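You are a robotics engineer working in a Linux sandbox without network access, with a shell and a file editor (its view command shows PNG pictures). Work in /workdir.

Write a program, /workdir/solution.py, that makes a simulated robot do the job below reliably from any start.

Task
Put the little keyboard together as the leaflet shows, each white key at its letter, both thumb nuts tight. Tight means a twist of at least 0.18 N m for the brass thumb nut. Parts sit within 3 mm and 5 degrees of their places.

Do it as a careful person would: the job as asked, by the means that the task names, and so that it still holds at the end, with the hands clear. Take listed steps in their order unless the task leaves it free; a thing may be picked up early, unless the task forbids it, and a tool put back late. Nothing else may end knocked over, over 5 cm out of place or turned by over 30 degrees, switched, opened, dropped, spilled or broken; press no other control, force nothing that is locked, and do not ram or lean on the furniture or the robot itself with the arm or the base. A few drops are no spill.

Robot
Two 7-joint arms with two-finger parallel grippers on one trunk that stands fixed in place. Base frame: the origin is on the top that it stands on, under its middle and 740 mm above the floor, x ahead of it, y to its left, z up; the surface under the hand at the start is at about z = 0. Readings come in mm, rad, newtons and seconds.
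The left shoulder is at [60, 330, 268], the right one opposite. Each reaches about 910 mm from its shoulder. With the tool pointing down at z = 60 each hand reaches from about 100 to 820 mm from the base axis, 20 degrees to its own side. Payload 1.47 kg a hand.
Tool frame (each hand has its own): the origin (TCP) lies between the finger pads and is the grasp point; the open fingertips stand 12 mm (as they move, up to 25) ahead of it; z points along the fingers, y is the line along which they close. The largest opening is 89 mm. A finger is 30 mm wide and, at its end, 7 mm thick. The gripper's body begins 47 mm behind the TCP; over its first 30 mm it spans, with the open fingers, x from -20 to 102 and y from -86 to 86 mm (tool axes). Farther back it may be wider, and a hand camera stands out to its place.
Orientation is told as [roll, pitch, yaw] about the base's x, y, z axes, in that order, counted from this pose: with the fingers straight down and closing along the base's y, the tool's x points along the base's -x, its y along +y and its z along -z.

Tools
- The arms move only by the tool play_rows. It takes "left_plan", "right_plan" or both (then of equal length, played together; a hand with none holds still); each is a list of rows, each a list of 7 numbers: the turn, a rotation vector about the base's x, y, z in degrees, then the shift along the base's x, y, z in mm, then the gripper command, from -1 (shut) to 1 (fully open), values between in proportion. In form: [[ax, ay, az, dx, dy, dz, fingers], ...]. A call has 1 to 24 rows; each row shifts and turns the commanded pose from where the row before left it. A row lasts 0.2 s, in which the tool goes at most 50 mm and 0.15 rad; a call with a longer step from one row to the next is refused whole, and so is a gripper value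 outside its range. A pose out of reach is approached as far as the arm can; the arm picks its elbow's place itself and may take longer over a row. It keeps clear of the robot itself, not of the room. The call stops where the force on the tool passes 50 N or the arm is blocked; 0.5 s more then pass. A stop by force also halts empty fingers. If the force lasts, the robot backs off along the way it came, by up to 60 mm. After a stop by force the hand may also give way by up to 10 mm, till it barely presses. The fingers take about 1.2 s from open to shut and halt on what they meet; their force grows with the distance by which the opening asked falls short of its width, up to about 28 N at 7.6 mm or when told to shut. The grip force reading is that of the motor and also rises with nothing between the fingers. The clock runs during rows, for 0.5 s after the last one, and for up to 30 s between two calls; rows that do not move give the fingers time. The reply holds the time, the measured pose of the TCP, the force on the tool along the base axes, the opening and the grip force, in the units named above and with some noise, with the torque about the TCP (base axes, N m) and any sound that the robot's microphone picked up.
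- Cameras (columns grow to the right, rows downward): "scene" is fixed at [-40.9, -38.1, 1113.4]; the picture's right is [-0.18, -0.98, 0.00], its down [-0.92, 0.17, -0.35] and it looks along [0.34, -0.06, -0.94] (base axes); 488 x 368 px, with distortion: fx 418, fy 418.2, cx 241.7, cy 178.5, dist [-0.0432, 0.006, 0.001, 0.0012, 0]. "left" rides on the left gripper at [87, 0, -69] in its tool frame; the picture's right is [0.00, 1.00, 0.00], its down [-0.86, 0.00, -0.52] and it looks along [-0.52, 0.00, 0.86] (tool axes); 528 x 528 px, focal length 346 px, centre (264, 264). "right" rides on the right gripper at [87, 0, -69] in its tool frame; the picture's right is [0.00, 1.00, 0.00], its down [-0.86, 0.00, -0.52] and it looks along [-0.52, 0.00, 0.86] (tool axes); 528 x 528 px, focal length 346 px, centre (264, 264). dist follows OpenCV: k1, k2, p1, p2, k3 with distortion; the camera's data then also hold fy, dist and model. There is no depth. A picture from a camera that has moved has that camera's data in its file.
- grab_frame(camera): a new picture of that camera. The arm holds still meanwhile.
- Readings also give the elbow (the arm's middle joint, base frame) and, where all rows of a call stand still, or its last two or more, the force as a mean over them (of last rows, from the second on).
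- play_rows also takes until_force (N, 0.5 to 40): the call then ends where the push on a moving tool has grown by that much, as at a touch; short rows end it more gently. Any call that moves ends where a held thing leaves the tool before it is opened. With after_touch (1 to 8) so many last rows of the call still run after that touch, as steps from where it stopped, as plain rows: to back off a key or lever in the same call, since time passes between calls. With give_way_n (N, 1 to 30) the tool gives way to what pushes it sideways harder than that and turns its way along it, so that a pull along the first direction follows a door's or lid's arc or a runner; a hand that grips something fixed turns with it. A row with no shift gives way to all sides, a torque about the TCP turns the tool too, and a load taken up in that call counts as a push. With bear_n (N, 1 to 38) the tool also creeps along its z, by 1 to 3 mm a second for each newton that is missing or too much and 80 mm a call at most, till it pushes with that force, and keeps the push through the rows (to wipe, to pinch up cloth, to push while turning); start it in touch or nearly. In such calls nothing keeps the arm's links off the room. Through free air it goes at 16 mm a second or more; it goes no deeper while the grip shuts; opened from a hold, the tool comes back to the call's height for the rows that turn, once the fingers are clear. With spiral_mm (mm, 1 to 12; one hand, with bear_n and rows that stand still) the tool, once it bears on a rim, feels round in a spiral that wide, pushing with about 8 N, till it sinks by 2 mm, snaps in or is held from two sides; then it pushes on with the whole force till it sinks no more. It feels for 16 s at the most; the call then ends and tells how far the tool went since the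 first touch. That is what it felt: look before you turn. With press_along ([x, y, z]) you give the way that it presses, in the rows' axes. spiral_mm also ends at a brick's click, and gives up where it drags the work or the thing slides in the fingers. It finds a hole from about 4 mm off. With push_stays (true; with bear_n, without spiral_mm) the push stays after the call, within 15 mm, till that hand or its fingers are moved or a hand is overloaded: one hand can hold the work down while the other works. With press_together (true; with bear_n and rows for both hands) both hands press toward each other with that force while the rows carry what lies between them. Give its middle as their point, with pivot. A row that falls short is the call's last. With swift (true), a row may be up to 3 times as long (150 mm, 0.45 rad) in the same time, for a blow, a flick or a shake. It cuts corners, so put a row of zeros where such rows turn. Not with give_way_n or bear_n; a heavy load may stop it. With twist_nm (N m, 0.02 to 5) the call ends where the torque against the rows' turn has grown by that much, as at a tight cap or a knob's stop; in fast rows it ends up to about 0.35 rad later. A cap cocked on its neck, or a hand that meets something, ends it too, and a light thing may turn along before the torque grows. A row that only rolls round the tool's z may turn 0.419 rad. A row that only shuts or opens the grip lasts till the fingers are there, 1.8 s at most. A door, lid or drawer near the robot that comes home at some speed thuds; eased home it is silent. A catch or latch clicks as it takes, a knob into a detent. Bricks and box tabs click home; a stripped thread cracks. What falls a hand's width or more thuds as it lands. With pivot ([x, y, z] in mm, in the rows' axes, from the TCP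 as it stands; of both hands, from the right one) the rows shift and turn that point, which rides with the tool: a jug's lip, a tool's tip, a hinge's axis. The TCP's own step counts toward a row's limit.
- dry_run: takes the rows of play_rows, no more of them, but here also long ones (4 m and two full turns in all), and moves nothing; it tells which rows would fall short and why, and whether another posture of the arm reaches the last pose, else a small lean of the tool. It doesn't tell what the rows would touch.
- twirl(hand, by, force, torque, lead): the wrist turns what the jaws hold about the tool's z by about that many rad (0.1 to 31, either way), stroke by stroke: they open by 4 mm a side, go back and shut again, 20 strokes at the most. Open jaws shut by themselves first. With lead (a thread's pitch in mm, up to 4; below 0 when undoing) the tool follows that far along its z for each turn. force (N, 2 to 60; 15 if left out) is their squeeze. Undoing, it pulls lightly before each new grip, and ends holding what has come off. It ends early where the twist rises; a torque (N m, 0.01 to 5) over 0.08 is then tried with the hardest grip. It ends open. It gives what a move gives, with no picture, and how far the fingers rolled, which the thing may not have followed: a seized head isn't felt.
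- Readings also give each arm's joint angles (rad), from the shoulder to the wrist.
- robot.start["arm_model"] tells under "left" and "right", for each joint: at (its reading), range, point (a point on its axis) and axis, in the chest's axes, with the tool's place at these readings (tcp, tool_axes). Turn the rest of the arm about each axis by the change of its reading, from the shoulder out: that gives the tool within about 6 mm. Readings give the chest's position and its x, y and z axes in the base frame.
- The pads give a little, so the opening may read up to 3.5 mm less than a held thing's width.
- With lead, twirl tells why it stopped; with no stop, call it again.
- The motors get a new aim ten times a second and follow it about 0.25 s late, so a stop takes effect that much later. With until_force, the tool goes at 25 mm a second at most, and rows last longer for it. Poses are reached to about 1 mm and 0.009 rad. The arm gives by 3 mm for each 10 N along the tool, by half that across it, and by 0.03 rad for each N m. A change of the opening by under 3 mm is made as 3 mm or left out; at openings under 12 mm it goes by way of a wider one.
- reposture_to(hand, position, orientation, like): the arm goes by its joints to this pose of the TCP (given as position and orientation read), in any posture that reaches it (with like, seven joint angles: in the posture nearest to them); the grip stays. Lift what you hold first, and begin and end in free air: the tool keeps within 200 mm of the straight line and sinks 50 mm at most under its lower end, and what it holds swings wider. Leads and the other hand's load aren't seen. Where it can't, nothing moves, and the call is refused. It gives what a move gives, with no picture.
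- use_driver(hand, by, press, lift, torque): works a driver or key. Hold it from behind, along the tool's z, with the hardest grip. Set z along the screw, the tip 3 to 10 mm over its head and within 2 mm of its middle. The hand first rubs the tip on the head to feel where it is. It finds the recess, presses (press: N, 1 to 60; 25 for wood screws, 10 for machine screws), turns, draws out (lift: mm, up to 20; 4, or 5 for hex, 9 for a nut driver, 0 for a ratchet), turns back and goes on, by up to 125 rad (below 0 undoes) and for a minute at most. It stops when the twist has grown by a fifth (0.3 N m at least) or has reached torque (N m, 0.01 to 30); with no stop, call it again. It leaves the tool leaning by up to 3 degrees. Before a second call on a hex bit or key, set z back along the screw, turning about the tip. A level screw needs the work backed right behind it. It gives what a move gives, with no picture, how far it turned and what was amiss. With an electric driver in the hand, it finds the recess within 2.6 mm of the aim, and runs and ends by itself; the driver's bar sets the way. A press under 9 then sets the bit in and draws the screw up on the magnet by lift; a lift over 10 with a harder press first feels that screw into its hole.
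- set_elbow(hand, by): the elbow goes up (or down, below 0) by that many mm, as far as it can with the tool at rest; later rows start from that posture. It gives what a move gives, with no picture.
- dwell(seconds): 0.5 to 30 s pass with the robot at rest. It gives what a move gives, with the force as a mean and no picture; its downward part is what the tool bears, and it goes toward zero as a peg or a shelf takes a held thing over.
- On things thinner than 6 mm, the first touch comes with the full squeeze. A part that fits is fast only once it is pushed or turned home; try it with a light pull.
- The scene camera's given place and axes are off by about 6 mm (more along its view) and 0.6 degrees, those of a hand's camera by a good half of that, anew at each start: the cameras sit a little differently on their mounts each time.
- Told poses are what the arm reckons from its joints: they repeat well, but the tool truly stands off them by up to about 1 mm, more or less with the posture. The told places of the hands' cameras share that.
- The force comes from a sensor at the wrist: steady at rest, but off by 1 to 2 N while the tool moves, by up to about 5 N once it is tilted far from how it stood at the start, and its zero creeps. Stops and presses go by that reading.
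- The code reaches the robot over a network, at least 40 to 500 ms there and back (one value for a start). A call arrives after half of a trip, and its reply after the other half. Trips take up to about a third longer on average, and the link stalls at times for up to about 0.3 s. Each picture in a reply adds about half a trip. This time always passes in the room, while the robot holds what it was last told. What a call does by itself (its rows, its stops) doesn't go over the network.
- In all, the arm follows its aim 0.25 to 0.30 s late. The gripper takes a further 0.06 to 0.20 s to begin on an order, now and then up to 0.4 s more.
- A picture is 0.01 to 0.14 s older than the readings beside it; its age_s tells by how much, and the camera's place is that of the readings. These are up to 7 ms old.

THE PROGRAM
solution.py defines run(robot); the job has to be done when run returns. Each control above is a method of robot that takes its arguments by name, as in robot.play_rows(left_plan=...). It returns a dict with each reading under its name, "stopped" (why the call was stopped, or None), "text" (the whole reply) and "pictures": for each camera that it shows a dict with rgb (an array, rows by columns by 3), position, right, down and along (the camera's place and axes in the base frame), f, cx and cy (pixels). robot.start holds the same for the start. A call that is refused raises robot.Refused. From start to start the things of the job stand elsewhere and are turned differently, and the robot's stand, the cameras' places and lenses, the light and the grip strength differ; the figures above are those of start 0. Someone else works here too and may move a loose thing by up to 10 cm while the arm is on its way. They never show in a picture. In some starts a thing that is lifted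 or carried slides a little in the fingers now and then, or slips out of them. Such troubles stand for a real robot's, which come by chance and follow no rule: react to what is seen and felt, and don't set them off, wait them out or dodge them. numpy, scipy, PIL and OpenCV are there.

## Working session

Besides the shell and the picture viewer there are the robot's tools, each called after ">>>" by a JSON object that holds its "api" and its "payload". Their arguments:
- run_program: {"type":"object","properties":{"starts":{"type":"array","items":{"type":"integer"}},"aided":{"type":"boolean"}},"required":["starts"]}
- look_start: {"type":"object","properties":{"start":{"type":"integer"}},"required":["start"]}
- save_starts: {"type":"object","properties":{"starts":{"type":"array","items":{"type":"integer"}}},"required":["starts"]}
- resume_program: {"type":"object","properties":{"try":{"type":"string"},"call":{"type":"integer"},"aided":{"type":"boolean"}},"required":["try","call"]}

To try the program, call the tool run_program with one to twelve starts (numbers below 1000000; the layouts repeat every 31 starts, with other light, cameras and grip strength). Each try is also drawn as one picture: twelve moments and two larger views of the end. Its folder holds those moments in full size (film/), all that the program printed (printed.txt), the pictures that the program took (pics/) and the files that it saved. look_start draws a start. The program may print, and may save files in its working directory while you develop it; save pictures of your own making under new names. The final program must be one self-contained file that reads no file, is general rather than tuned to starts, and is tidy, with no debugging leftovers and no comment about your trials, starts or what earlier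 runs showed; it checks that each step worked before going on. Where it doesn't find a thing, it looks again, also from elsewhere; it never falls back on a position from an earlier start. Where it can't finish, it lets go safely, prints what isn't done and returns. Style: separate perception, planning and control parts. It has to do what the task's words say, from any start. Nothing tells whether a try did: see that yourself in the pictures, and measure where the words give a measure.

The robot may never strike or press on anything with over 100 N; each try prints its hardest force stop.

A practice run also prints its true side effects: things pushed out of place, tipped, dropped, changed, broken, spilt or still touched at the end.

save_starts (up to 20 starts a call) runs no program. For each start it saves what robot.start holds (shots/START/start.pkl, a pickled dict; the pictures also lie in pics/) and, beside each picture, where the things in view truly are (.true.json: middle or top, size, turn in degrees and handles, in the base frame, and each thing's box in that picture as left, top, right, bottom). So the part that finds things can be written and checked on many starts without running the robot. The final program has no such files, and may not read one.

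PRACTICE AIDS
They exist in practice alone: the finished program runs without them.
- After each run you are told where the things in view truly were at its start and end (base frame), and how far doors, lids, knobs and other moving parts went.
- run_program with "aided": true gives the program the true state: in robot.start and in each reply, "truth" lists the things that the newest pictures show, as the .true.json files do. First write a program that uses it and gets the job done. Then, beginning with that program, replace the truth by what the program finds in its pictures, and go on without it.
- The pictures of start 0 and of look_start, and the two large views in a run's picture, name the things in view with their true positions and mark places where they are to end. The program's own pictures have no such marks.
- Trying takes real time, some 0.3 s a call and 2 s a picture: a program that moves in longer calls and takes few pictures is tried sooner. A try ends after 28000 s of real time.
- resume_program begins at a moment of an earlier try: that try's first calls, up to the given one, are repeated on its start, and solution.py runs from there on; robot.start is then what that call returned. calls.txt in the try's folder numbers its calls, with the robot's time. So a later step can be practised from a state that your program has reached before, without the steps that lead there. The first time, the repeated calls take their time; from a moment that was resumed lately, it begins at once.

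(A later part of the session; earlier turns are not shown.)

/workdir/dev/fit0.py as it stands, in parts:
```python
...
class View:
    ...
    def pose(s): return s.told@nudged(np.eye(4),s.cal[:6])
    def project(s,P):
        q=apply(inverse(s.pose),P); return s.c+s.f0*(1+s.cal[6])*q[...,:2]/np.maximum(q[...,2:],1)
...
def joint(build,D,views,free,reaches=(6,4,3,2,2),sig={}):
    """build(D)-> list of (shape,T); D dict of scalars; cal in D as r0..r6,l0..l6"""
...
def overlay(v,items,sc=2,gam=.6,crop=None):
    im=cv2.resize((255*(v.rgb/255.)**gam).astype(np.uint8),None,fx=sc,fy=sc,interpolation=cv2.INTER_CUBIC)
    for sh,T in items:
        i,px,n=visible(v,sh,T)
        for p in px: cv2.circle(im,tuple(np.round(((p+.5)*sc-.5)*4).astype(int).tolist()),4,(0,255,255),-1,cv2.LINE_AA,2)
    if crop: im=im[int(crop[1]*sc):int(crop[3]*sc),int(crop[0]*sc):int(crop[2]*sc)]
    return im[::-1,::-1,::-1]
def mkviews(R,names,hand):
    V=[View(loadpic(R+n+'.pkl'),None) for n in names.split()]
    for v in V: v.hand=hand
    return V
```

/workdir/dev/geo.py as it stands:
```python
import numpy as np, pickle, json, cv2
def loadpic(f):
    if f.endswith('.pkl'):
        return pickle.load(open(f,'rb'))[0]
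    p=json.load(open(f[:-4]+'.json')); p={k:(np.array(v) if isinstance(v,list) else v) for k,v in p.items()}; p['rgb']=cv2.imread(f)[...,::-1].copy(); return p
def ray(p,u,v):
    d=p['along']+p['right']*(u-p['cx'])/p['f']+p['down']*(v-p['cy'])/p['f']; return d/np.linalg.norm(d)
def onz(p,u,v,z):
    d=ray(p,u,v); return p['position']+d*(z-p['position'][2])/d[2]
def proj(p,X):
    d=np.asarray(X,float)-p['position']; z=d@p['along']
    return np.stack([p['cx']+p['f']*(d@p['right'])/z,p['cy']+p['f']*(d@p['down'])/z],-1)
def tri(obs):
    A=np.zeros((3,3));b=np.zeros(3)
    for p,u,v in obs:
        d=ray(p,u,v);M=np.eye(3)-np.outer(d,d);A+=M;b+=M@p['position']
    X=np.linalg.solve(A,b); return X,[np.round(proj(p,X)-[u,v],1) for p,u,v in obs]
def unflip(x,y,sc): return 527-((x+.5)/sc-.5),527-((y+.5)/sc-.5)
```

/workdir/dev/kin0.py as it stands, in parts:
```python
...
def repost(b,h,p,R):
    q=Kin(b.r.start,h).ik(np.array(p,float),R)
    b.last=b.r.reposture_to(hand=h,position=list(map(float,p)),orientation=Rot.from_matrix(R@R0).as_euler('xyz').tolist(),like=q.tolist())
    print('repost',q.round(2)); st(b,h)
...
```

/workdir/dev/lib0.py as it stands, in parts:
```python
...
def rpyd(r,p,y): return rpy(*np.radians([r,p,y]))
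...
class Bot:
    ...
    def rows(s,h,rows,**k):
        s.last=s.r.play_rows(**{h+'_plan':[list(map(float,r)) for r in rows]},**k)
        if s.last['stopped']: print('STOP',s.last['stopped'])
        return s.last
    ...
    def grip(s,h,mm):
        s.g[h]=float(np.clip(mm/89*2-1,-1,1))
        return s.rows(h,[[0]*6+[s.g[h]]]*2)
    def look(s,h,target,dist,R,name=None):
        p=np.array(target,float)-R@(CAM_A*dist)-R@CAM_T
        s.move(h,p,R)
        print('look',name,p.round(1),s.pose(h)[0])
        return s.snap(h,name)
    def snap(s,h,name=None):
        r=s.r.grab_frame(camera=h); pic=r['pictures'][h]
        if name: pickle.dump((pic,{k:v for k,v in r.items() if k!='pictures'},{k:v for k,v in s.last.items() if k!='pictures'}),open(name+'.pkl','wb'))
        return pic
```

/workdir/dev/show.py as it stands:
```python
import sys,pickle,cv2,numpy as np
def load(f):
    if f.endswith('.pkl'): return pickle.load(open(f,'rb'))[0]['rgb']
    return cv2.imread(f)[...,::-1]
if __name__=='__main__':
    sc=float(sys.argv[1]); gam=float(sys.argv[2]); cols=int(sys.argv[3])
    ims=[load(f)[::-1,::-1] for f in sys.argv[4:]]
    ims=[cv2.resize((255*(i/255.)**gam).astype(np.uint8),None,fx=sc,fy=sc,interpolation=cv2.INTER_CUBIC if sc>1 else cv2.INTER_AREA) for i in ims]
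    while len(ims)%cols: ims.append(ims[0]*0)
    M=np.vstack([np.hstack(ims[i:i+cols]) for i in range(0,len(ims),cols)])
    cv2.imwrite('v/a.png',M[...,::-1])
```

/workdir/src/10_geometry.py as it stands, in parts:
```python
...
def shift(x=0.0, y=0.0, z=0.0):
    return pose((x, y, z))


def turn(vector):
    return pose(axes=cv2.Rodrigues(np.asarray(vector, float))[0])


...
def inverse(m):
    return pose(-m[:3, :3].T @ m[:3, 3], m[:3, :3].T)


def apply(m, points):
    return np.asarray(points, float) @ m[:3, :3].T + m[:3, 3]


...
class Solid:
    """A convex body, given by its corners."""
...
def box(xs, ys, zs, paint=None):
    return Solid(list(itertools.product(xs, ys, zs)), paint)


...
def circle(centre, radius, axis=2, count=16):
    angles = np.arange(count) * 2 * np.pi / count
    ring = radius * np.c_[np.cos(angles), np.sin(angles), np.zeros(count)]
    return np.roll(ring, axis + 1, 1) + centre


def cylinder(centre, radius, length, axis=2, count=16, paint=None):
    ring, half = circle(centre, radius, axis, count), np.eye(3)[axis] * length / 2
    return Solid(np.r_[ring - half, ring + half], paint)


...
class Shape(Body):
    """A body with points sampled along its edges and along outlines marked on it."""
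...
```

View /workdir/v/a.png

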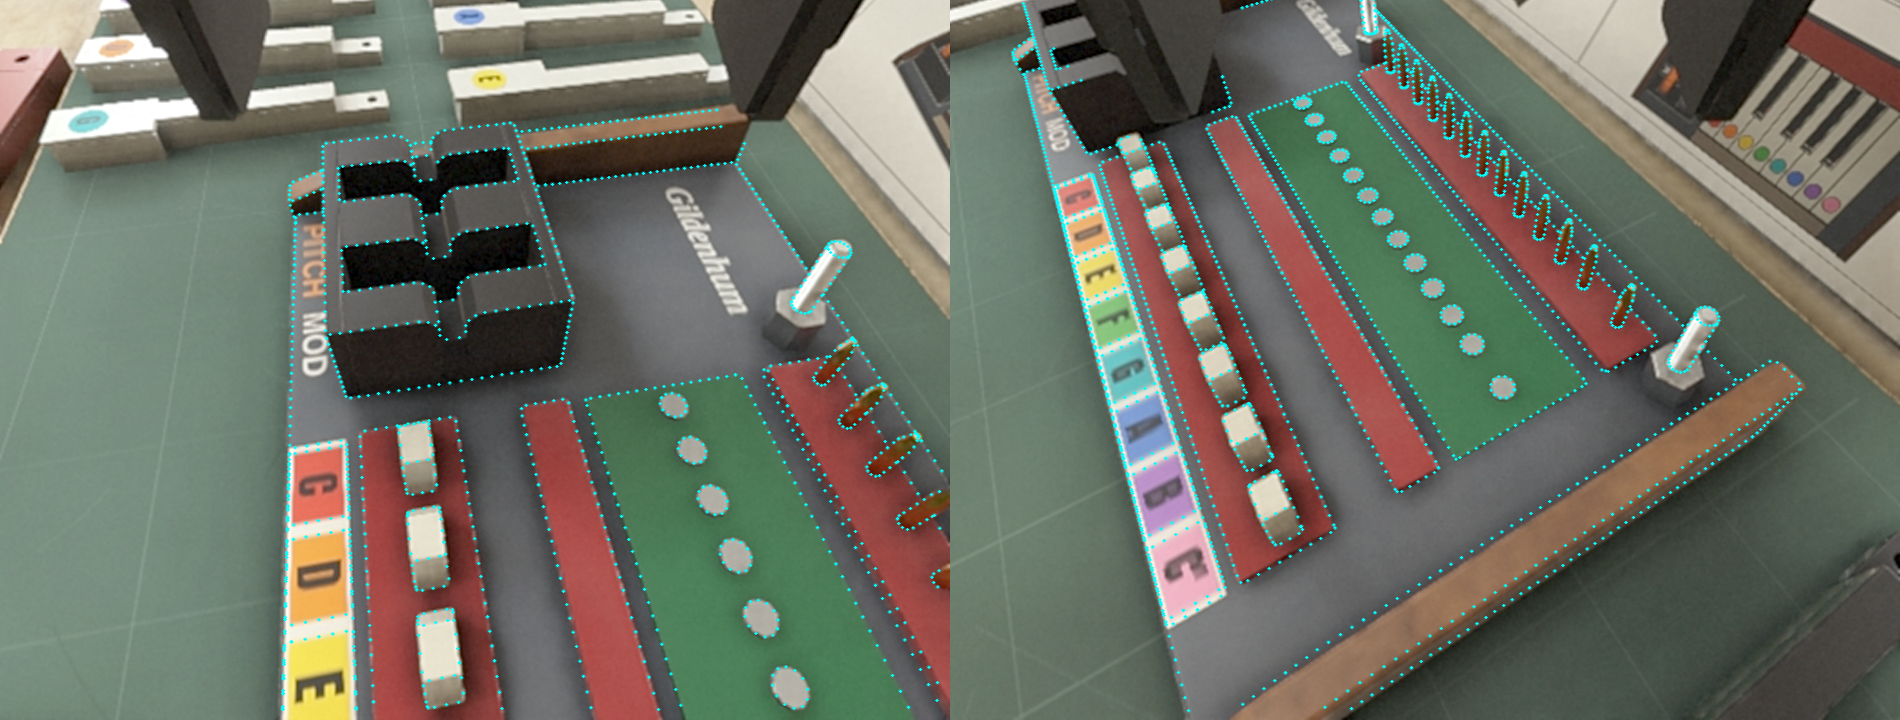

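```bash
cd /workdir; cat > dev/fitparts.py <<'E'
exec(open('dev/fit0.py').read())
x,xl=pickle.load(open('dev/cal0.pkl','rb')); C=pickle.load(open('dev/ch.pkl','rb'))
p=23.5
pins=[3*p/5*(i+.5) for i in range(5)]+[3*p+4*p/7*(i+.5) for i in range(7)]+[7.5*p]
wid=[3*p/5]*5+[4*p/7]*7+[p]; WI=[0,2,4,5,7,9,11,12]
if 'w' in sys.argv[1]:
  D={f'l{i}':xl[i] for i in range(7)}; D['l6']=0
  D.update(rear=7.1,step=-16.1,neck=-96.1,front=-140.1,lip=1.5,H=18.1,th=10.1,gap=1.05,tgap=1.02,tabg=1.5,hr=2.5,sy=-124.,sr=8.5,ctab=13.1,lipz=15.6)
  tr=[(501,189,2),(321,133,-2),(501,77,1),(321,245,-1),(321,77,2),(501,133,-2),(321,189,1),(512,307,84)]
  for k,(a,b,c) in enumerate(tr):
    T=shift(a,b,11)@turn(Z*np.radians(c-90))@shift(pins[WI[k]]-p*(k+.5),67.5)
    D.update({f'X{k}':T[0,3],f'Y{k}':T[1,3],f'A{k}':np.radians(c-90)})
  D.update(Z7=.9,P7=-.14,Z=11.)
  def build(D):
    g=type('G',(),D); out=[]
    for k,i in enumerate(WI):
        hx=p*(k+.5)-pins[i]; hw=(p-g.gap)/2; tw=(wid[i]-g.tgap)/2 if k<7 else hw; bw=(wid[i]-g.tabg)/2 if k<7 else g.ctab/2
        S=[box((hx-hw,hx+hw),(g.front,g.neck),(0,g.H),'w'),box((hx-hw,hx+hw),(g.front-g.lip,g.front),(g.lipz,g.H),'w'),box((-tw,tw),(g.neck,g.step),(0,g.H),'w'),box((-bw,bw),(g.step,g.rear),(0,g.th),'w')]
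        M=[(circle((0,0,g.th),g.hr,2,12),Z),(circle((hx,g.sy,g.H),g.sr,2,24),Z)]
        T=shift(D[f'X{k}'],D[f'Y{k}'],g.Z if k<7 else g.Z7)@turn(Z*D[f'A{k}'])@turn(X*(g.P7 if k==7 else 0))
        out.append((Shape(S,M,3.),T))
    return out
  V=mkviews('runs/005_start0/','k0 k1 k2 k3 k4 k5 h0 h1','l')
  D.update({k:v for k,v in C.items() if k[0]=='r' and k[1:].isdigit()})
  ps=[f'{a}{k}' for a in 'XYA' for k in range(8)]+['Z7','P7']+[f'l{i}' for i in range(6)]
  joint(build,D,V,ps,(8,5))
  joint(build,D,V,ps+'Z rear step neck front lip H th gap tgap tabg hr sy sr ctab'.split(),(6,4,3,2,2))
  cv2.imwrite('v/a.png',np.hstack([overlay(V[i],build(D),1.8,1,crop=(0,30,528,400)) for i in(0,2)]))
if 'b' in sys.argv[1]:
  D={k:v for k,v in C.items() if k[0]=='r' and k[1:].isdigit()}
  D.update(rear=7.1,step=-16.1,front=-95.1,ftop=-89.1,H=30.1,th=10.1,knee=18.1,w=5.76,wt=5.01,wb=5.7,hr=2.5,Z=11.)
  tr=[(493,-365,2),(493,-410,-1),(560,-455,-11),(493,-500,-2)]
  for k,(a,b,c) in enumerate(tr):
    T=shift(a,b,11)@turn(Z*np.radians(c-90))@shift(0,44)
    D.update({f'X{k}':T[0,3],f'Y{k}':T[1,3],f'A{k}':np.radians(c-90)})
  D.update(N0x=284.7,N0y=-379.9,N1x=303.9,N1y=-425.1,NR=13.5,NH=14.1,Nr=3.,WX=299.,WY=-493.,WZ=35.5,WA=np.radians(105),VX=198.,VY=-455.,VZ=24.5,VA=np.radians(117),WR=24.5,WT=14.1,AR=2.8,AL=30.1)
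  def build(D):
    g=type('G',(),D); out=[]
    S=[Solid([(s*w,y,z) for s in(-1,1) for w,f,z in((g.w,g.front,0),(g.w,g.front,g.knee),(g.wt,g.ftop,g.H)) for y in(f,g.step)],'b'),box((-g.wb,g.wb),(g.step,g.rear),(0,g.th),'b')]
    sh=Shape(S,[(circle((0,0,g.th),g.hr,2,12),Z)],2.)
    out=[(sh,shift(D[f'X{k}'],D[f'Y{k}'],g.Z)@turn(Z*D[f'A{k}'])) for k in range(4)]
    nut=Shape([cylinder((0,0,g.NH/2),g.NR,g.NH,2,24,'n')],[(circle((0,0,g.NH),g.Nr,2,12),Z)])
    wh=Shape([cylinder((0,0,0),g.WR,g.WT,0,32,'n'),cylinder((0,0,0),g.AR,g.AL,0,12,'s')])
    return out+[(nut,shift(g.N0x,g.N0y,g.Z)),(nut,shift(g.N1x,g.N1y,g.Z)),(wh,shift(g.WX,g.WY,g.WZ)@turn(Z*g.WA)),(wh,shift(g.VX,g.VY,g.VZ)@turn(Z*g.VA))]
  V=mkviews('runs/005_start0/','b0 b1 b2 b3 w0 w1 w2','r')
  joint(build,D,V,[k for k in D if not(k[0]=='r' and k[1:].isdigit())],(6,4,3,2,2))
  cv2.imwrite('v/b.png',np.hstack([overlay(V[i],build(D),2.5,.5,crop=c) for i,c in((2,(150,130,400,380)),(5,(0,90,350,340)))]))
E
export OPENBLAS_NUM_THREADS=1; (python3 dev/fitparts.py w | tail -2 > /tmp/w.txt &  python3 dev/fitparts.py b | tail -2; wait; cat /tmp/w.txt)
```

```text
2 4153 0.327 0.317
rear=6.22, step=-17.82, front=-94.58, ftop=-90.49, H=28.60, th=8.98, knee=17.63?, w=5.64, wt=5.66, wb=5.95, hr=2.37, Z=11.97, X0=537.31, Y0=-362.99, A0=-1.54, X1=537.32, Y1=-410.68, A1=-1.59, X2=603.52, Y2=-462.65, A2=-1.76, X3=537.44, Y3=-501.39, A3=-1.60, N0x=285.18, N0y=-380.18, N1x=304.21, N1y=-425.08, NR=12.91, NH=14.67, Nr=3.13, WX=299.18, WY=-492.96, WZ=36.19, WA=1.84, VX=198.46, VY=-454.68, VZ=25.42, VA=2.04, WR=24.58, WT=12.78, AR=2.77, AL=29.84
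2 4198 0.21 0.21
X0=568.04, X1=388.08, X2=568.47, X3=388.19, X4=387.99, X5=568.29, X6=388.23, X7=518.93, Y0=196.01, Y1=130.53, Y2=73.82, Y3=248.85, Y4=81.18, Y5=128.72, Y6=185.30, Y7=372.12, A0=-1.54, A1=-1.61, A2=-1.55, A3=-1.59, A4=-1.54, A5=-1.61, A6=-1.55, A7=-0.10, Z7=1.36, P7=-0.14, l0=1.14, l1=-0.11, l2=0.58, l3=0.0029, l4=0.0041, l5=-0.0036, Z=11.22, rear=6.88, step=-17.10, neck=-96.09, front=-140.20, lip=1.73, H=17.69, th=9.78, gap=1.10, tgap=0.94, tabg=1.83, hr=2.67, sy=-124.20, sr=8.51, ctab=11.95
```

View /workdir/v/b.png

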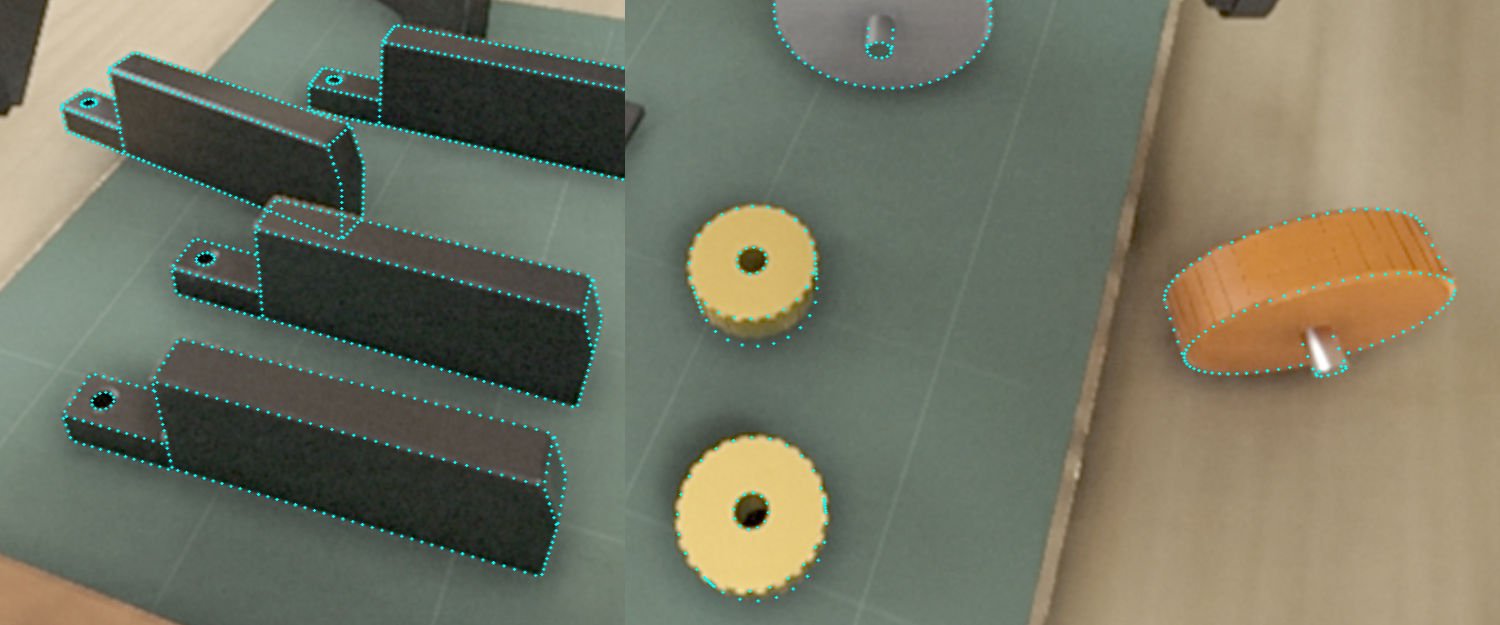

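```bash
cd /workdir
cat > dev/e5.py <<'E'
def run(robot):
    b=Bot(robot); D=rpyd(0,0,180); aim={}
    def rp(h,p,R): repost(b,h,p,R); aim[h]=(np.array(p,float),R)
    def mv(h,p,R=None,step=45,**k):
        p0,Ra=aim[h]; R=Ra if R is None else R
        d=np.array(p,float)-p0; w=Rot.from_matrix(R@Ra.T).as_rotvec()
        n=int(max(1,np.ceil(np.linalg.norm(d)/step),np.ceil(np.linalg.norm(w)/.14))); row=[*np.degrees(w/n),*(d/n),b.g[h]]
        aim[h]=(np.array(p,float),R)
        while n>0:
            m=min(n,24); n-=m
            if b.rows(h,[row]*m,**k)['stopped']: aim[h]=b.pose(h); break
        if np.linalg.norm(aim[h][0]-b.pose(h)[0])>2: print('short',p); aim[h]=b.pose(h)
    def s(h,n):
        l=b.last; print(n,l[h+'_position'],'F',l[h+'_contact_force'],'T',l[h+'_torque'],'o',l[h+'_opening'],[x for x in l['text'].split('\n') if not x.startswith(('t:','left_','right_','chest')) and 'joints allow' not in x])
    def pick(h,x,y,z,yaw,op):
        R=rpyd(0,0,yaw); b.g[h]=op/44.5-1; mv(h,[x,y,130],R); mv(h,[x,y,z],step=15); b.grip(h,0); s(h,'grip'); mv(h,[x,y,130],step=25)
    def put(h,x,y,z,yaw,op,name,hov=30):
        mv(h,[x,y,140],rpyd(0,0,yaw)); mv(h,[x,y,z+hov],step=20); b.snap(h,name+'_a')
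        mv(h,[x,y,z-1],step=2,until_force=5); s(h,name+' down %.1f'%z); b.snap(h,name+'_b')
        if op: b.grip(h,op); s(h,'open'); mv(h,[x,y,130],step=15); b.snap(h,name+'_c')
    rp('right',[300,-450,250],D); rp('left',[450,200,200],D)
    p=23.5; pins=[-60+v for v in [3*p/5*(i+.5) for i in range(5)]+[3*p+4*p/7*(i+.5) for i in range(7)]+[7.5*p]]
    for n,i,x,y,a in(('C',0,568.04,196.01,2),('D',2,388.08,130.53,-2),('E',4,568.47,73.82,1),('F',5,388.19,248.85,-1)):
        pick('left',x-70,y-70*np.radians(a),29+25-6,180+a,32)
        put('left',514.75-70,-150-pins[i]-(.3 if n=='F' else 0),48+25-6,180,17.5,n)
    mv('left',[300,350,200])
    for n,i,x,y,a in(('Cs',1,537.31,-362.99,2),('Ds',3,537.32,-410.68,-1)):
        pick('right',x-62,y-62*np.radians(a),41+25-8,180+a,32)
        put('right',514.75-62,-150-pins[i],60+25-8,180,17,n)
    pick('right',299.2,-493,35.6+25+10,195,36); put('right',445-40.3,-150+95,54+25+10,180,22,'mod',40)
    pick('right',198.4,-454.7,24.6+25+10,207,36); put('right',445-40.3,-150+131,54+25+10,180,22,'pitch',40)
    mv('right',[380,-250,330])
    pick('left',195.2,48.2,17+24.5-8,83.3,55)
    mv('left',[400,50,260],D); mv('left',[400,50,260],rpyd(80,0,180))
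    b.look('right',[400,20,255],220,rpyd(0,-45,90),'under');b.look('right',[440,20,255],190,rpyd(0,-25,120),'under2'); aim['right']=b.pose('right')
    mv('right',[300,-380,200],D)
    mv('left',[400,50,260],D); mv('left',[450,-50,200],rpyd(0,0,90))
    put('left',514.75,-184,11+29+17+24.5-8,90,40,'cover',40)
    mv('left',[300,350,200],D)
    for n,x,y,u in(('n0',285.2,-380.2,-73),('n1',304.2,-425.1,141)):
        pick('right',x,y,26.6+24.8-9,180,45); put('right',514.75,-150-u,11+46+15.6+24.8-9,180,0,n,22)
        for k in range(3):
            b.last=robot.twirl(hand='right',by=31,force=15,torque=.25,lead=1.0); s('right','twirl')
        aim['right']=b.pose('right'); b.g['right']=0; mv('right',[514.75,-150-u,140]); b.snap('right',n+'_c')
E
cat dev/lib0.py dev/kin0.py dev/e5.py > solution.py
```

```text
(no output)
```

>>> {"api": "run_program", "payload": {"starts": [0], "aided": true}}

```text
start 0: the program ran to its end; ended at 604 s after 150 calls; force stops 0; side effects: none; picture: runs/009_start0/film.png
truly, at the start (base frame, mm): keyboard chassis middle [445.0, -150.0, 40.0], turned -90.0 degrees; low c white key middle [501.0, 189.0, 20.0], turned -88.0 degrees; d white key middle [321.0, 133.0, 20.0], turned -92.0 degrees; e white key middle [501.0, 77.0, 20.0], turned -89.0 degrees; f white key middle [321.0, 245.0, 20.0], turned -91.0 degrees; g white key middle [321.0, 77.0, 20.0], turned -88.0 degrees; a white key middle [501.0, 133.0, 20.0], turned -92.0 degrees; b white key middle [321.0, 189.0, 20.0], turned -89.0 degrees; high c white key middle [512.0, 307.0, 19.0], turned -6.0 degrees; black key middle [493.0, -365.0, 26.0], turned -88.0 degrees; black key middle [493.0, -410.0, 26.0], turned -91.0 degrees; black key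 middle [560.0, -455.0, 26.0], turned -101.0 degrees; black key middle [493.0, -500.0, 26.0], turned -92.0 degrees; black key middle [544.0, -582.0, 26.0], turned -124.0 degrees; pitch wheel middle [198.0, -455.0, 25.0], turned 117.0 degrees; modulation wheel middle [299.0, -493.0, 36.0], turned 105.0 degrees
truly, at the end (base frame, mm): keyboard chassis middle [445.0, -150.0, 40.0], turned -90.0 degrees; low c white key middle [520.0, 211.0, 20.0], turned -88.0 degrees; d white key middle [447.0, -125.0, 38.0], turned -90.0 degrees; e white key middle [447.0, -148.0, 38.0], turned -90.0 degrees; f white key middle [447.0, -172.0, 38.0], turned -90.0 degrees; g white key middle [321.0, 77.0, 20.0], turned -88.0 degrees; a white key middle [501.0, 133.0, 20.0], turned -92.0 degrees; b white key middle [321.0, 189.0, 20.0], turned -89.0 degrees; high c white key middle [512.0, 308.0, 19.0], turned -6.0 degrees; black key middle [470.0, -111.0, 44.0], turned -90.0 degrees; black key middle [471.0, -139.0, 44.0], turned -90.0 degrees; black key middle [560.0, -455.0, 26.0], turned -101.0 degrees; pitch wheel middle [405.0, -19.0, 53.0], turned 90.0 degrees; modulation wheel middle [404.0, -56.0, 53.0], turned 90.0 degrees; hinge cover middle [516.0, -185.0, 48.0], turned -90.0 degrees; brass thumb nut middle [515.0, -77.0, 64.0], turned 167.0 degrees
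95.0, 47.9, 33.3] F [-0.4, 0.9, 0.7] T [-0.26, 0.06, -0.05] o 31.6 []
look under [400.  -83.3 320.5] [400.  -83.6 320.9]
look under2 [464.9 -23.1 335.2] [463.9 -23.4 335.5]
STOP stopped in row 21 (left hand): the force on the tool changed by as much as was asked; the commanded pose now lies on the row's line, as far along as the tool got
cover down 73.5 [515.9, -184.7, 73.2] F [-0.4, 1.0, 0.6] T [-0.21, 0.03, -0.06] o 31.6 ["stopped in row 21 (left hand): the force on the tool changed by as much as was asked; the commanded pose now lies on the row's line, as far along as the tool got"]
open [515.8, -184.7, 73.1] F [0.2, 0.1, -0.2] T [-0.02, 0.01, 0.0] o 40.0 []
grip [285.9, -380.2, 42.1] F [0.0, 0.2, 0.1] T [0.0, 0.02, -0.02] o 26.0 []
STOP stopped in row 10 (right hand): the force on the tool changed by as much as was asked; the commanded pose now lies on the row's line, as far along as the tool got
n0 down 88.4 [515.5, -77.3, 93.9] F [0.4, 0.4, 0.4] T [-0.06, -0.05, -0.02] o 26.0 ["stopped in row 10 (right hand): the force on the tool changed by as much as was asked; the commanded pose now lies on the row's line, as far along as the tool got"]
twirl [514.8, -76.9, 90.3] F [0.0, -0.1, -0.1] T [0.02, 0.0, -0.03] o 38.8 ['fingers rolled: 18.5', 'strokes: 7']
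twirl [514.1, -77.2, 87.8] F [-0.5, 0.4, -0.4] T [-0.06, -0.07, -0.04] o 38.8 ['fingers rolled: 15.708', 'strokes: 6']
twirl [514.7, -76.8, 87.2] F [0.1, 0.0, -0.4] T [0.01, 0.01, -0.04] o 39.6 ['fingers rolled: 3.595', 'strokes: 4', 'stopped: the twist at the wrist rose to the torque asked for']
grip [303.2, -425.0, 42.3] F [-0.3, 0.5, -0.1] T [-0.06, -0.01, -0.03] o 25.6 []
STOP stopped in row 11 (right hand): the force on the tool changed by as much as was asked; the commanded pose now lies on the row's line, as far along as the tool got
n1 down 88.4 [514.2, -290.9, 94.0] F [-0.2, 0.2, 0.3] T [-0.02, -0.04, -0.05] o 25.6 ["stopped in row 11 (right hand): the force on the tool changed by as much as was asked; the commanded pose now lies on the row's line, as far along as the tool got"]
twirl [514.6, -291.1, 89.9] F [-0.6, -0.2, -0.8] T [0.04, -0.09, -0.04] o 38.4 ['fingers rolled: 19.024', 'strokes: 7']
twirl [515.0, -291.4, 87.4] F [-0.1, -0.1, -0.3] T [0.02, -0.02, -0.04] o 38.4 ['fingers rolled: 15.708', 'strokes: 6']
twirl [515.1, -291.5, 86.7] F [-0.2, -0.3, -0.6] T [0.05, -0.03, -0.04] o 38.4 ['fingers rolled: 3.176', 'strokes: 4', 'stopped: the twist at the wrist rose to the torque asked for']
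```

```bash
cd /workdir; R=runs/009_start0; sed -n 5,36p $R/printed.txt | cut -c1-130;  python3 dev/show.py .9 0.7 4 $R/F_a.pkl $R/F_c.pkl $R/Ds_a.pkl $R/pitch_a.pkl $R/under.pkl $R/cover_a.pkl $R/n0_a.pkl $R/n0_c.pkl
```

```text
short [498.03999999999996, np.float64(193.56653904720793), 48]
grip [500.4, 190.5, 53.9] F [-1.1, -2.1, 11.8] T [-0.03, 0.16, 0.05] o 0.0 []
short [498.03999999999996, np.float64(193.56653904720793), 130]
C down 67.0 [444.9, -97.4, 66.4] F [-0.1, -0.2, 0.2] T [0.03, -0.01, 0.0] o 0.0 []
open [444.7, -99.5, 67.0] F [0.8, -3.4, -0.9] T [-0.04, 0.02, 0.0] o 17.2 []
short [318.08, np.float64(132.97346095279207), 130]
grip [317.6, 133.1, 47.7] F [0.6, -0.1, -0.2] T [0.0, 0.05, 0.0] o 13.6 []
D down 67.0 [444.2, -124.7, 65.9] F [0.3, -0.1, 0.2] T [0.02, 0.01, 0.01] o 13.6 []
open [444.2, -124.7, 65.8] F [0.0, -0.1, 0.3] T [0.01, 0.0, 0.01] o 17.6 []
grip [497.8, 73.7, 47.5] F [-0.1, -0.1, 0.3] T [0.01, -0.01, 0.0] o 13.6 []
E down 67.0 [443.7, -152.9, 65.8] F [0.3, -0.3, -0.3] T [0.03, -0.01, 0.02] o 13.6 []
open [443.7, -153.1, 66.4] F [0.1, -0.1, 0.0] T [0.01, 0.0, 0.02] o 17.6 []
short [318.19, np.float64(250.07173047639603), 130]
grip [318.4, 250.2, 47.8] F [-0.1, 0.1, 0.0] T [-0.02, -0.01, 0.01] o 12.4 []
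STOP stopped in row 16 (left hand): the force on the tool changed by as much as was asked; the commanded pose now lies on the row'
F down 67.0 [445.3, -167.7, 72.0] F [-0.1, 0.4, 1.0] T [0.02, 0.0, 0.03] o 12.4 ["stopped in row 16 (left hand): the force on the 
open [445.3, -167.8, 72.2] F [0.2, -0.3, 0.3] T [0.02, 0.02, 0.01] o 17.2 []
grip [475.1, -365.2, 57.5] F [0.0, 0.2, -0.4] T [-0.02, 0.0, 0.0] o 11.6 []
Cs down 77.0 [452.4, -111.5, 77.1] F [0.3, 0.0, 0.0] T [0.02, 0.04, -0.01] o 11.6 []
open [452.5, -111.5, 77.2] F [0.3, -0.1, 0.3] T [0.02, 0.04, 0.0] o 16.4 []
grip [474.6, -409.7, 58.9] F [0.0, 0.2, 0.1] T [0.0, -0.01, -0.01] o 11.2 []
Ds down 77.0 [452.6, -139.5, 77.2] F [0.0, 0.1, 0.1] T [0.0, 0.0, -0.01] o 11.2 []
open [452.7, -139.5, 77.4] F [0.1, 0.0, 0.2] T [0.02, 0.0, -0.01] o 17.2 []
short [452.75, -139.35, 130]
grip [299.6, -493.0, 69.8] F [0.1, -0.2, -0.2] T [0.04, 0.02, -0.01] o 14.0 []
mod down 89.0 [405.3, -55.4, 87.2] F [-0.5, 0.7, 1.3] T [-0.02, -0.02, -0.02] o 14.0 []
open [405.2, -55.8, 86.3] F [-0.7, 0.2, 0.8] T [-0.04, -0.03, -0.01] o 22.0 []
short [198.4, -454.7, 130]
grip [197.6, -454.9, 59.1] F [0.0, 0.4, -0.1] T [-0.03, 0.0, -0.02] o 14.0 []
pitch down 89.0 [404.0, -19.0, 87.5] F [-0.5, -0.4, 3.2] T [0.02, 0.06, -0.01] o 14.0 []
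open [404.1, -19.2, 86.4] F [0.2, 0.1, 0.0] T [0.0, 0.03, -0.01] o 22.0 []
grip [195.0, 47.9, 33.3] F [-0.4, 0.9, 0.7] T [-0.26, 0.06, -0.05] o 31.6 []
```

View /workdir/v/a.png

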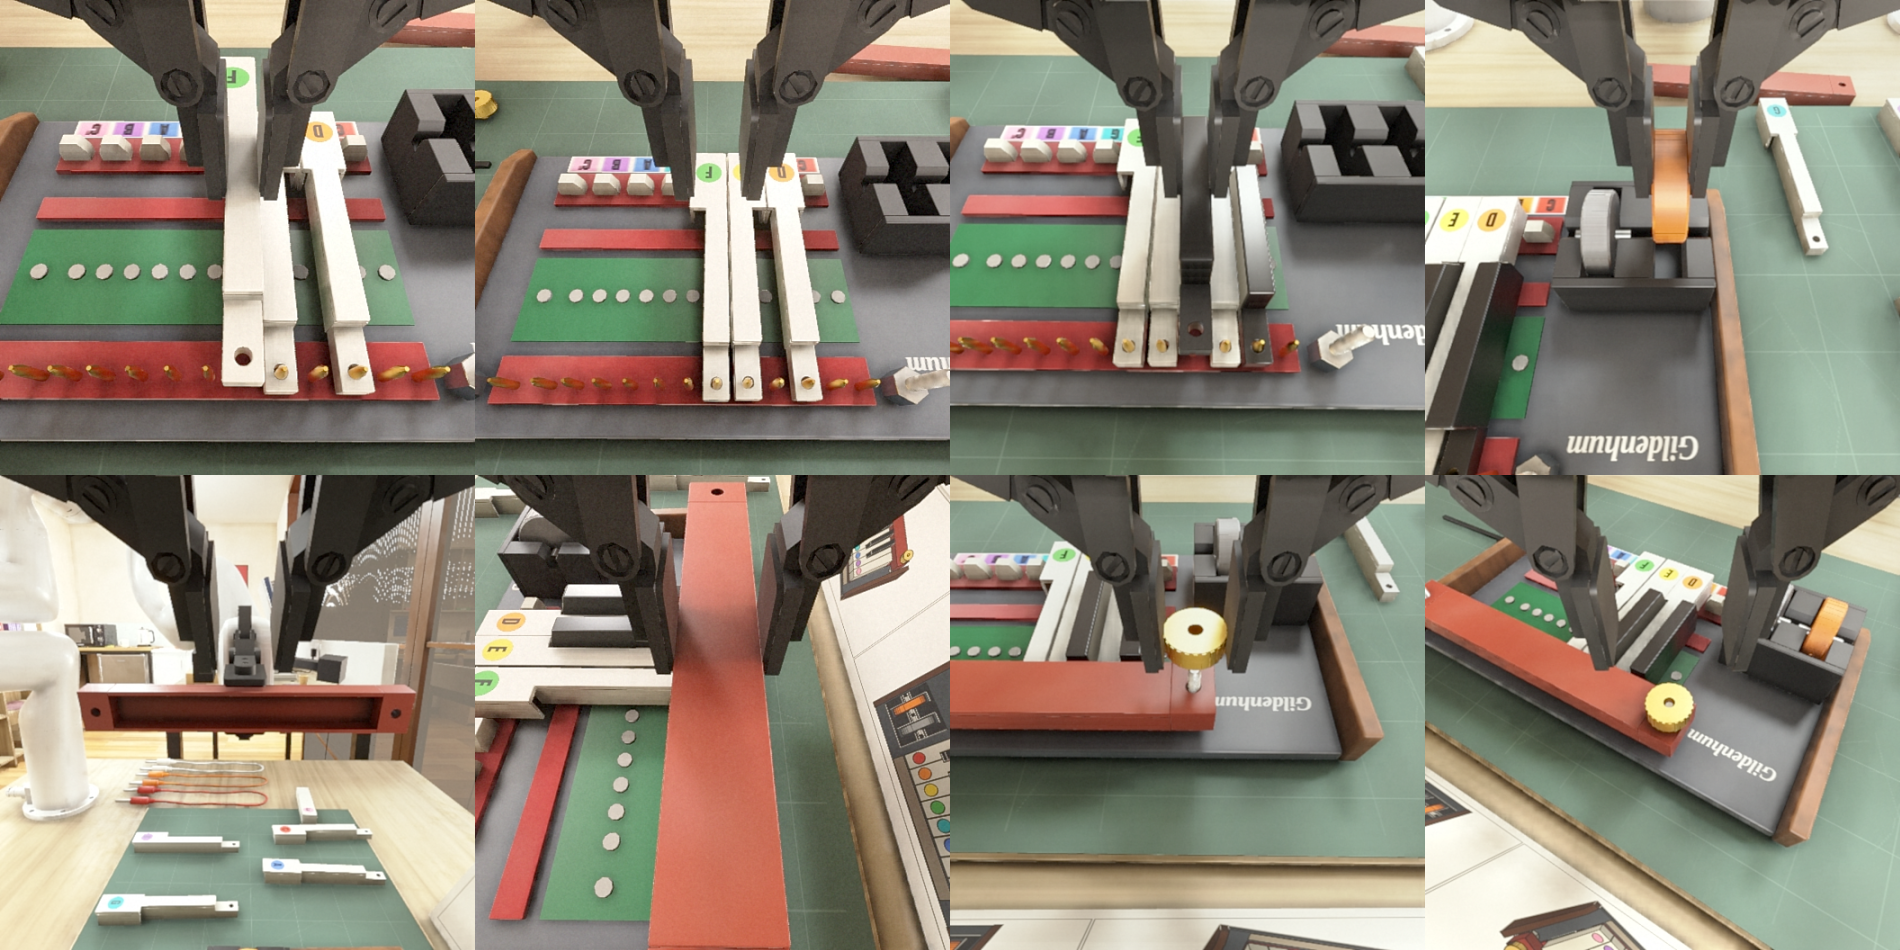

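```bash
cd /workdir; R=runs/009_start0; ls -ltr --time-style=+%T $R/*.pkl $R/solution.py $R/film.png| awk '{print $6,$7}' | sed 's/runs.*\///' | tr '\n' ' '; echo; grep -B1 twirl $R/calls.txt | tr '\n' ';'; echo; head -12 $R/calls.txt | tr '\n' ';'; python3 - <<'E'
import pickle
d=pickle.load(open('runs/009_start0/n1_c.pkl','rb'))
print(d[1].keys()); print([k for k in d[2].keys() if not k.startswith(('left_','right_'))])
t=d[1]['truth']; print(type(t)); 
for x in (t if isinstance(t,list) else t['things'])[-3:]: print(x)
for n in ['C_a','D_a']:
    for x in pickle.load(open(f'runs/009_start0/{n}.pkl','rb'))[1]['truth']:
        if 'low' in x['name']: print(x)
E
```

```text
00:00:00 film.png 09:08:08 solution.py 09:08:40 C_a.pkl 09:08:46 C_b.pkl 09:08:55 C_c.pkl 09:09:17 D_a.pkl 09:09:25 D_b.pkl 09:09:32 D_c.pkl 09:09:52 E_a.pkl 09:10:03 E_b.pkl 09:10:08 E_c.pkl 09:10:29 F_a.pkl 09:10:44 F_b.pkl 09:10:59 F_c.pkl 09:11:23 Cs_a.pkl 09:11:32 Cs_b.pkl 09:11:38 Cs_c.pkl 09:11:56 Ds_a.pkl 09:12:04 Ds_b.pkl 09:12:09 Ds_c.pkl 09:12:29 mod_a.pkl 09:12:40 mod_b.pkl 09:12:51 mod_c.pkl 09:13:11 pitch_a.pkl 09:13:24 pitch_b.pkl 09:13:37 pitch_c.pkl 09:14:12 under.pkl 09:14:17 under2.pkl 09:14:39 cover_a.pkl 09:15:03 cover_b.pkl 09:15:11 cover_c.pkl 09:15:39 n0_a.pkl 09:15:49 n0_b.pkl 09:23:16 n0_c.pkl 09:23:39 n1_a.pkl 09:23:49 n1_b.pkl 09:32:09 n1_c.pkl 
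131 259.2 s grab_frame;132 323.2 s twirl;133 385.2 s twirl;134 420.1 s twirl;--;145 439.7 s grab_frame;146 505.2 s twirl;147 567.9 s twirl;148 602.2 s twirl;
1 3.4 s reposture_to;2 7.6 s reposture_to;3 9.4 s play_rows;4 11.5 s play_rows;5 13.4 s play_rows;6 15.1 s play_rows;7 17.5 s play_rows;8 19.0 s play_rows;9 19.4 s grab_frame;10 23.8 s play_rows;11 24.1 s grab_frame;12 26.1 s play_rows;dict_keys(['stopped', 'text', 'taken', 'truth'])
['stopped', 'text', 't', "right joints allow a turn about the tool's z of", 'chest position', 'chest axes', 'truth']
<class 'list'>
{'name': 'black key', 'centre': [544.0, -582.0, 26.0], 'size': [12.0, 102.0, 30.0], 'yaw': -124.0, 'tilt': 0, 'foot_top_z': [11.0, 41.0]}
{'name': 'pitch wheel', 'centre': [405.0, -19.0, 53.0], 'size': [30.0, 49.0, 49.0], 'yaw': 90.0, 'tilt': 0, 'foot_top_z': [28.0, 78.0]}
{'name': 'modulation wheel', 'centre': [404.0, -56.0, 53.0], 'size': [30.0, 49.0, 49.0], 'yaw': 90.0, 'tilt': 0, 'foot_top_z': [28.0, 78.0]}
{'name': 'low c white key', 'centre': [520.0, 211.0, 20.0], 'size': [22.0, 149.0, 18.0], 'yaw': -88.0, 'tilt': 0, 'foot_top_z': [11.0, 29.0]}
{'name': 'low c white key', 'centre': [520.0, 211.0, 20.0], 'size': [22.0, 149.0, 18.0], 'yaw': -88.0, 'tilt': 0, 'foot_top_z': [11.0, 29.0]}
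```

```bash
cd /workdir; cat > dev/fing.py <<'E'
exec(open('dev/fit0.py').read())
C=pickle.load(open('dev/ch.pkl','rb')); cal=np.array([C[f'r{i}'] for i in range(7)])
def get(f):
    pic,_,l=pickle.load(open(f,'rb')); v=View(pic,cal)
    T=pose(l['right_position'],Rotation.from_euler('xyz',l['right_orientation']).as_matrix()@np.diag([-1,1,-1.])); return v,T,l
def plane(v,T,o,a,b,ra,rb,s=5):
    A,B=np.meshgrid(np.arange(*ra,1/s),np.arange(*rb,1/s)); P=o+A[...,None]*a+B[...,None]*b
    im=cv2.remap((255*(v.rgb/255.)**.45).astype(np.uint8),v.project(apply(T,P)).astype(np.float32),None,cv2.INTER_CUBIC)
    for x in range(ra[0],ra[1],10): cv2.line(im,((x-ra[0])*s,0),((x-ra[0])*s,999),(255,255,0) if x else (255,0,0),1); cv2.putText(im,str(x),((x-ra[0])*s,12),0,.4,(0,0,255))
    for x in range(rb[0],rb[1],10): cv2.line(im,(0,(x-rb[0])*s),(999,(x-rb[0])*s),(255,255,0) if x else (255,0,0),1); cv2.putText(im,str(x),(0,(x-rb[0])*s),0,.4,(0,0,255))
    return im[...,::-1]
v,T,l=get('runs/005_start0/w0.pkl'); print((inverse(T)@v.told).round(4))
a=plane(v,T,Y*44.4,X,Z,(-30,30),(-70,30))
v,T,l=get('runs/009_start0/under2.pkl')
TL=pose(l['left_position'],Rotation.from_euler('xyz',l['left_orientation']).as_matrix()@np.diag([-1,1,-1.]))
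b=cv2.resize((255*(v.rgb/255.)**.6).astype(np.uint8)[::-1,::-1,::-1],(500,500))
v,T,l=get('runs/005_start0/top.pkl')
import glob
v,T,l=get(glob.glob('runs/008*/side.pkl')[0])
c=cv2.resize((255*(v.rgb/255.)**.6).astype(np.uint8)[::-1,::-1,::-1][220:430,190:370],(430,500),interpolation=cv2.INTER_CUBIC)
cv2.imwrite('v/a.png',np.hstack([a,b,c]))
E
python3 dev/fing.py
```

```text
[[-1.00000e-04 -8.56000e-01 -5.17000e-01  8.67331e+01]
 [ 1.00000e+00 -3.00000e-04  3.00000e-04  9.20000e-02]
 [-4.00000e-04 -5.17000e-01  8.56000e-01 -6.98010e+01]
 [ 0.00000e+00  0.00000e+00  0.00000e+00  1.00000e+00]]
```

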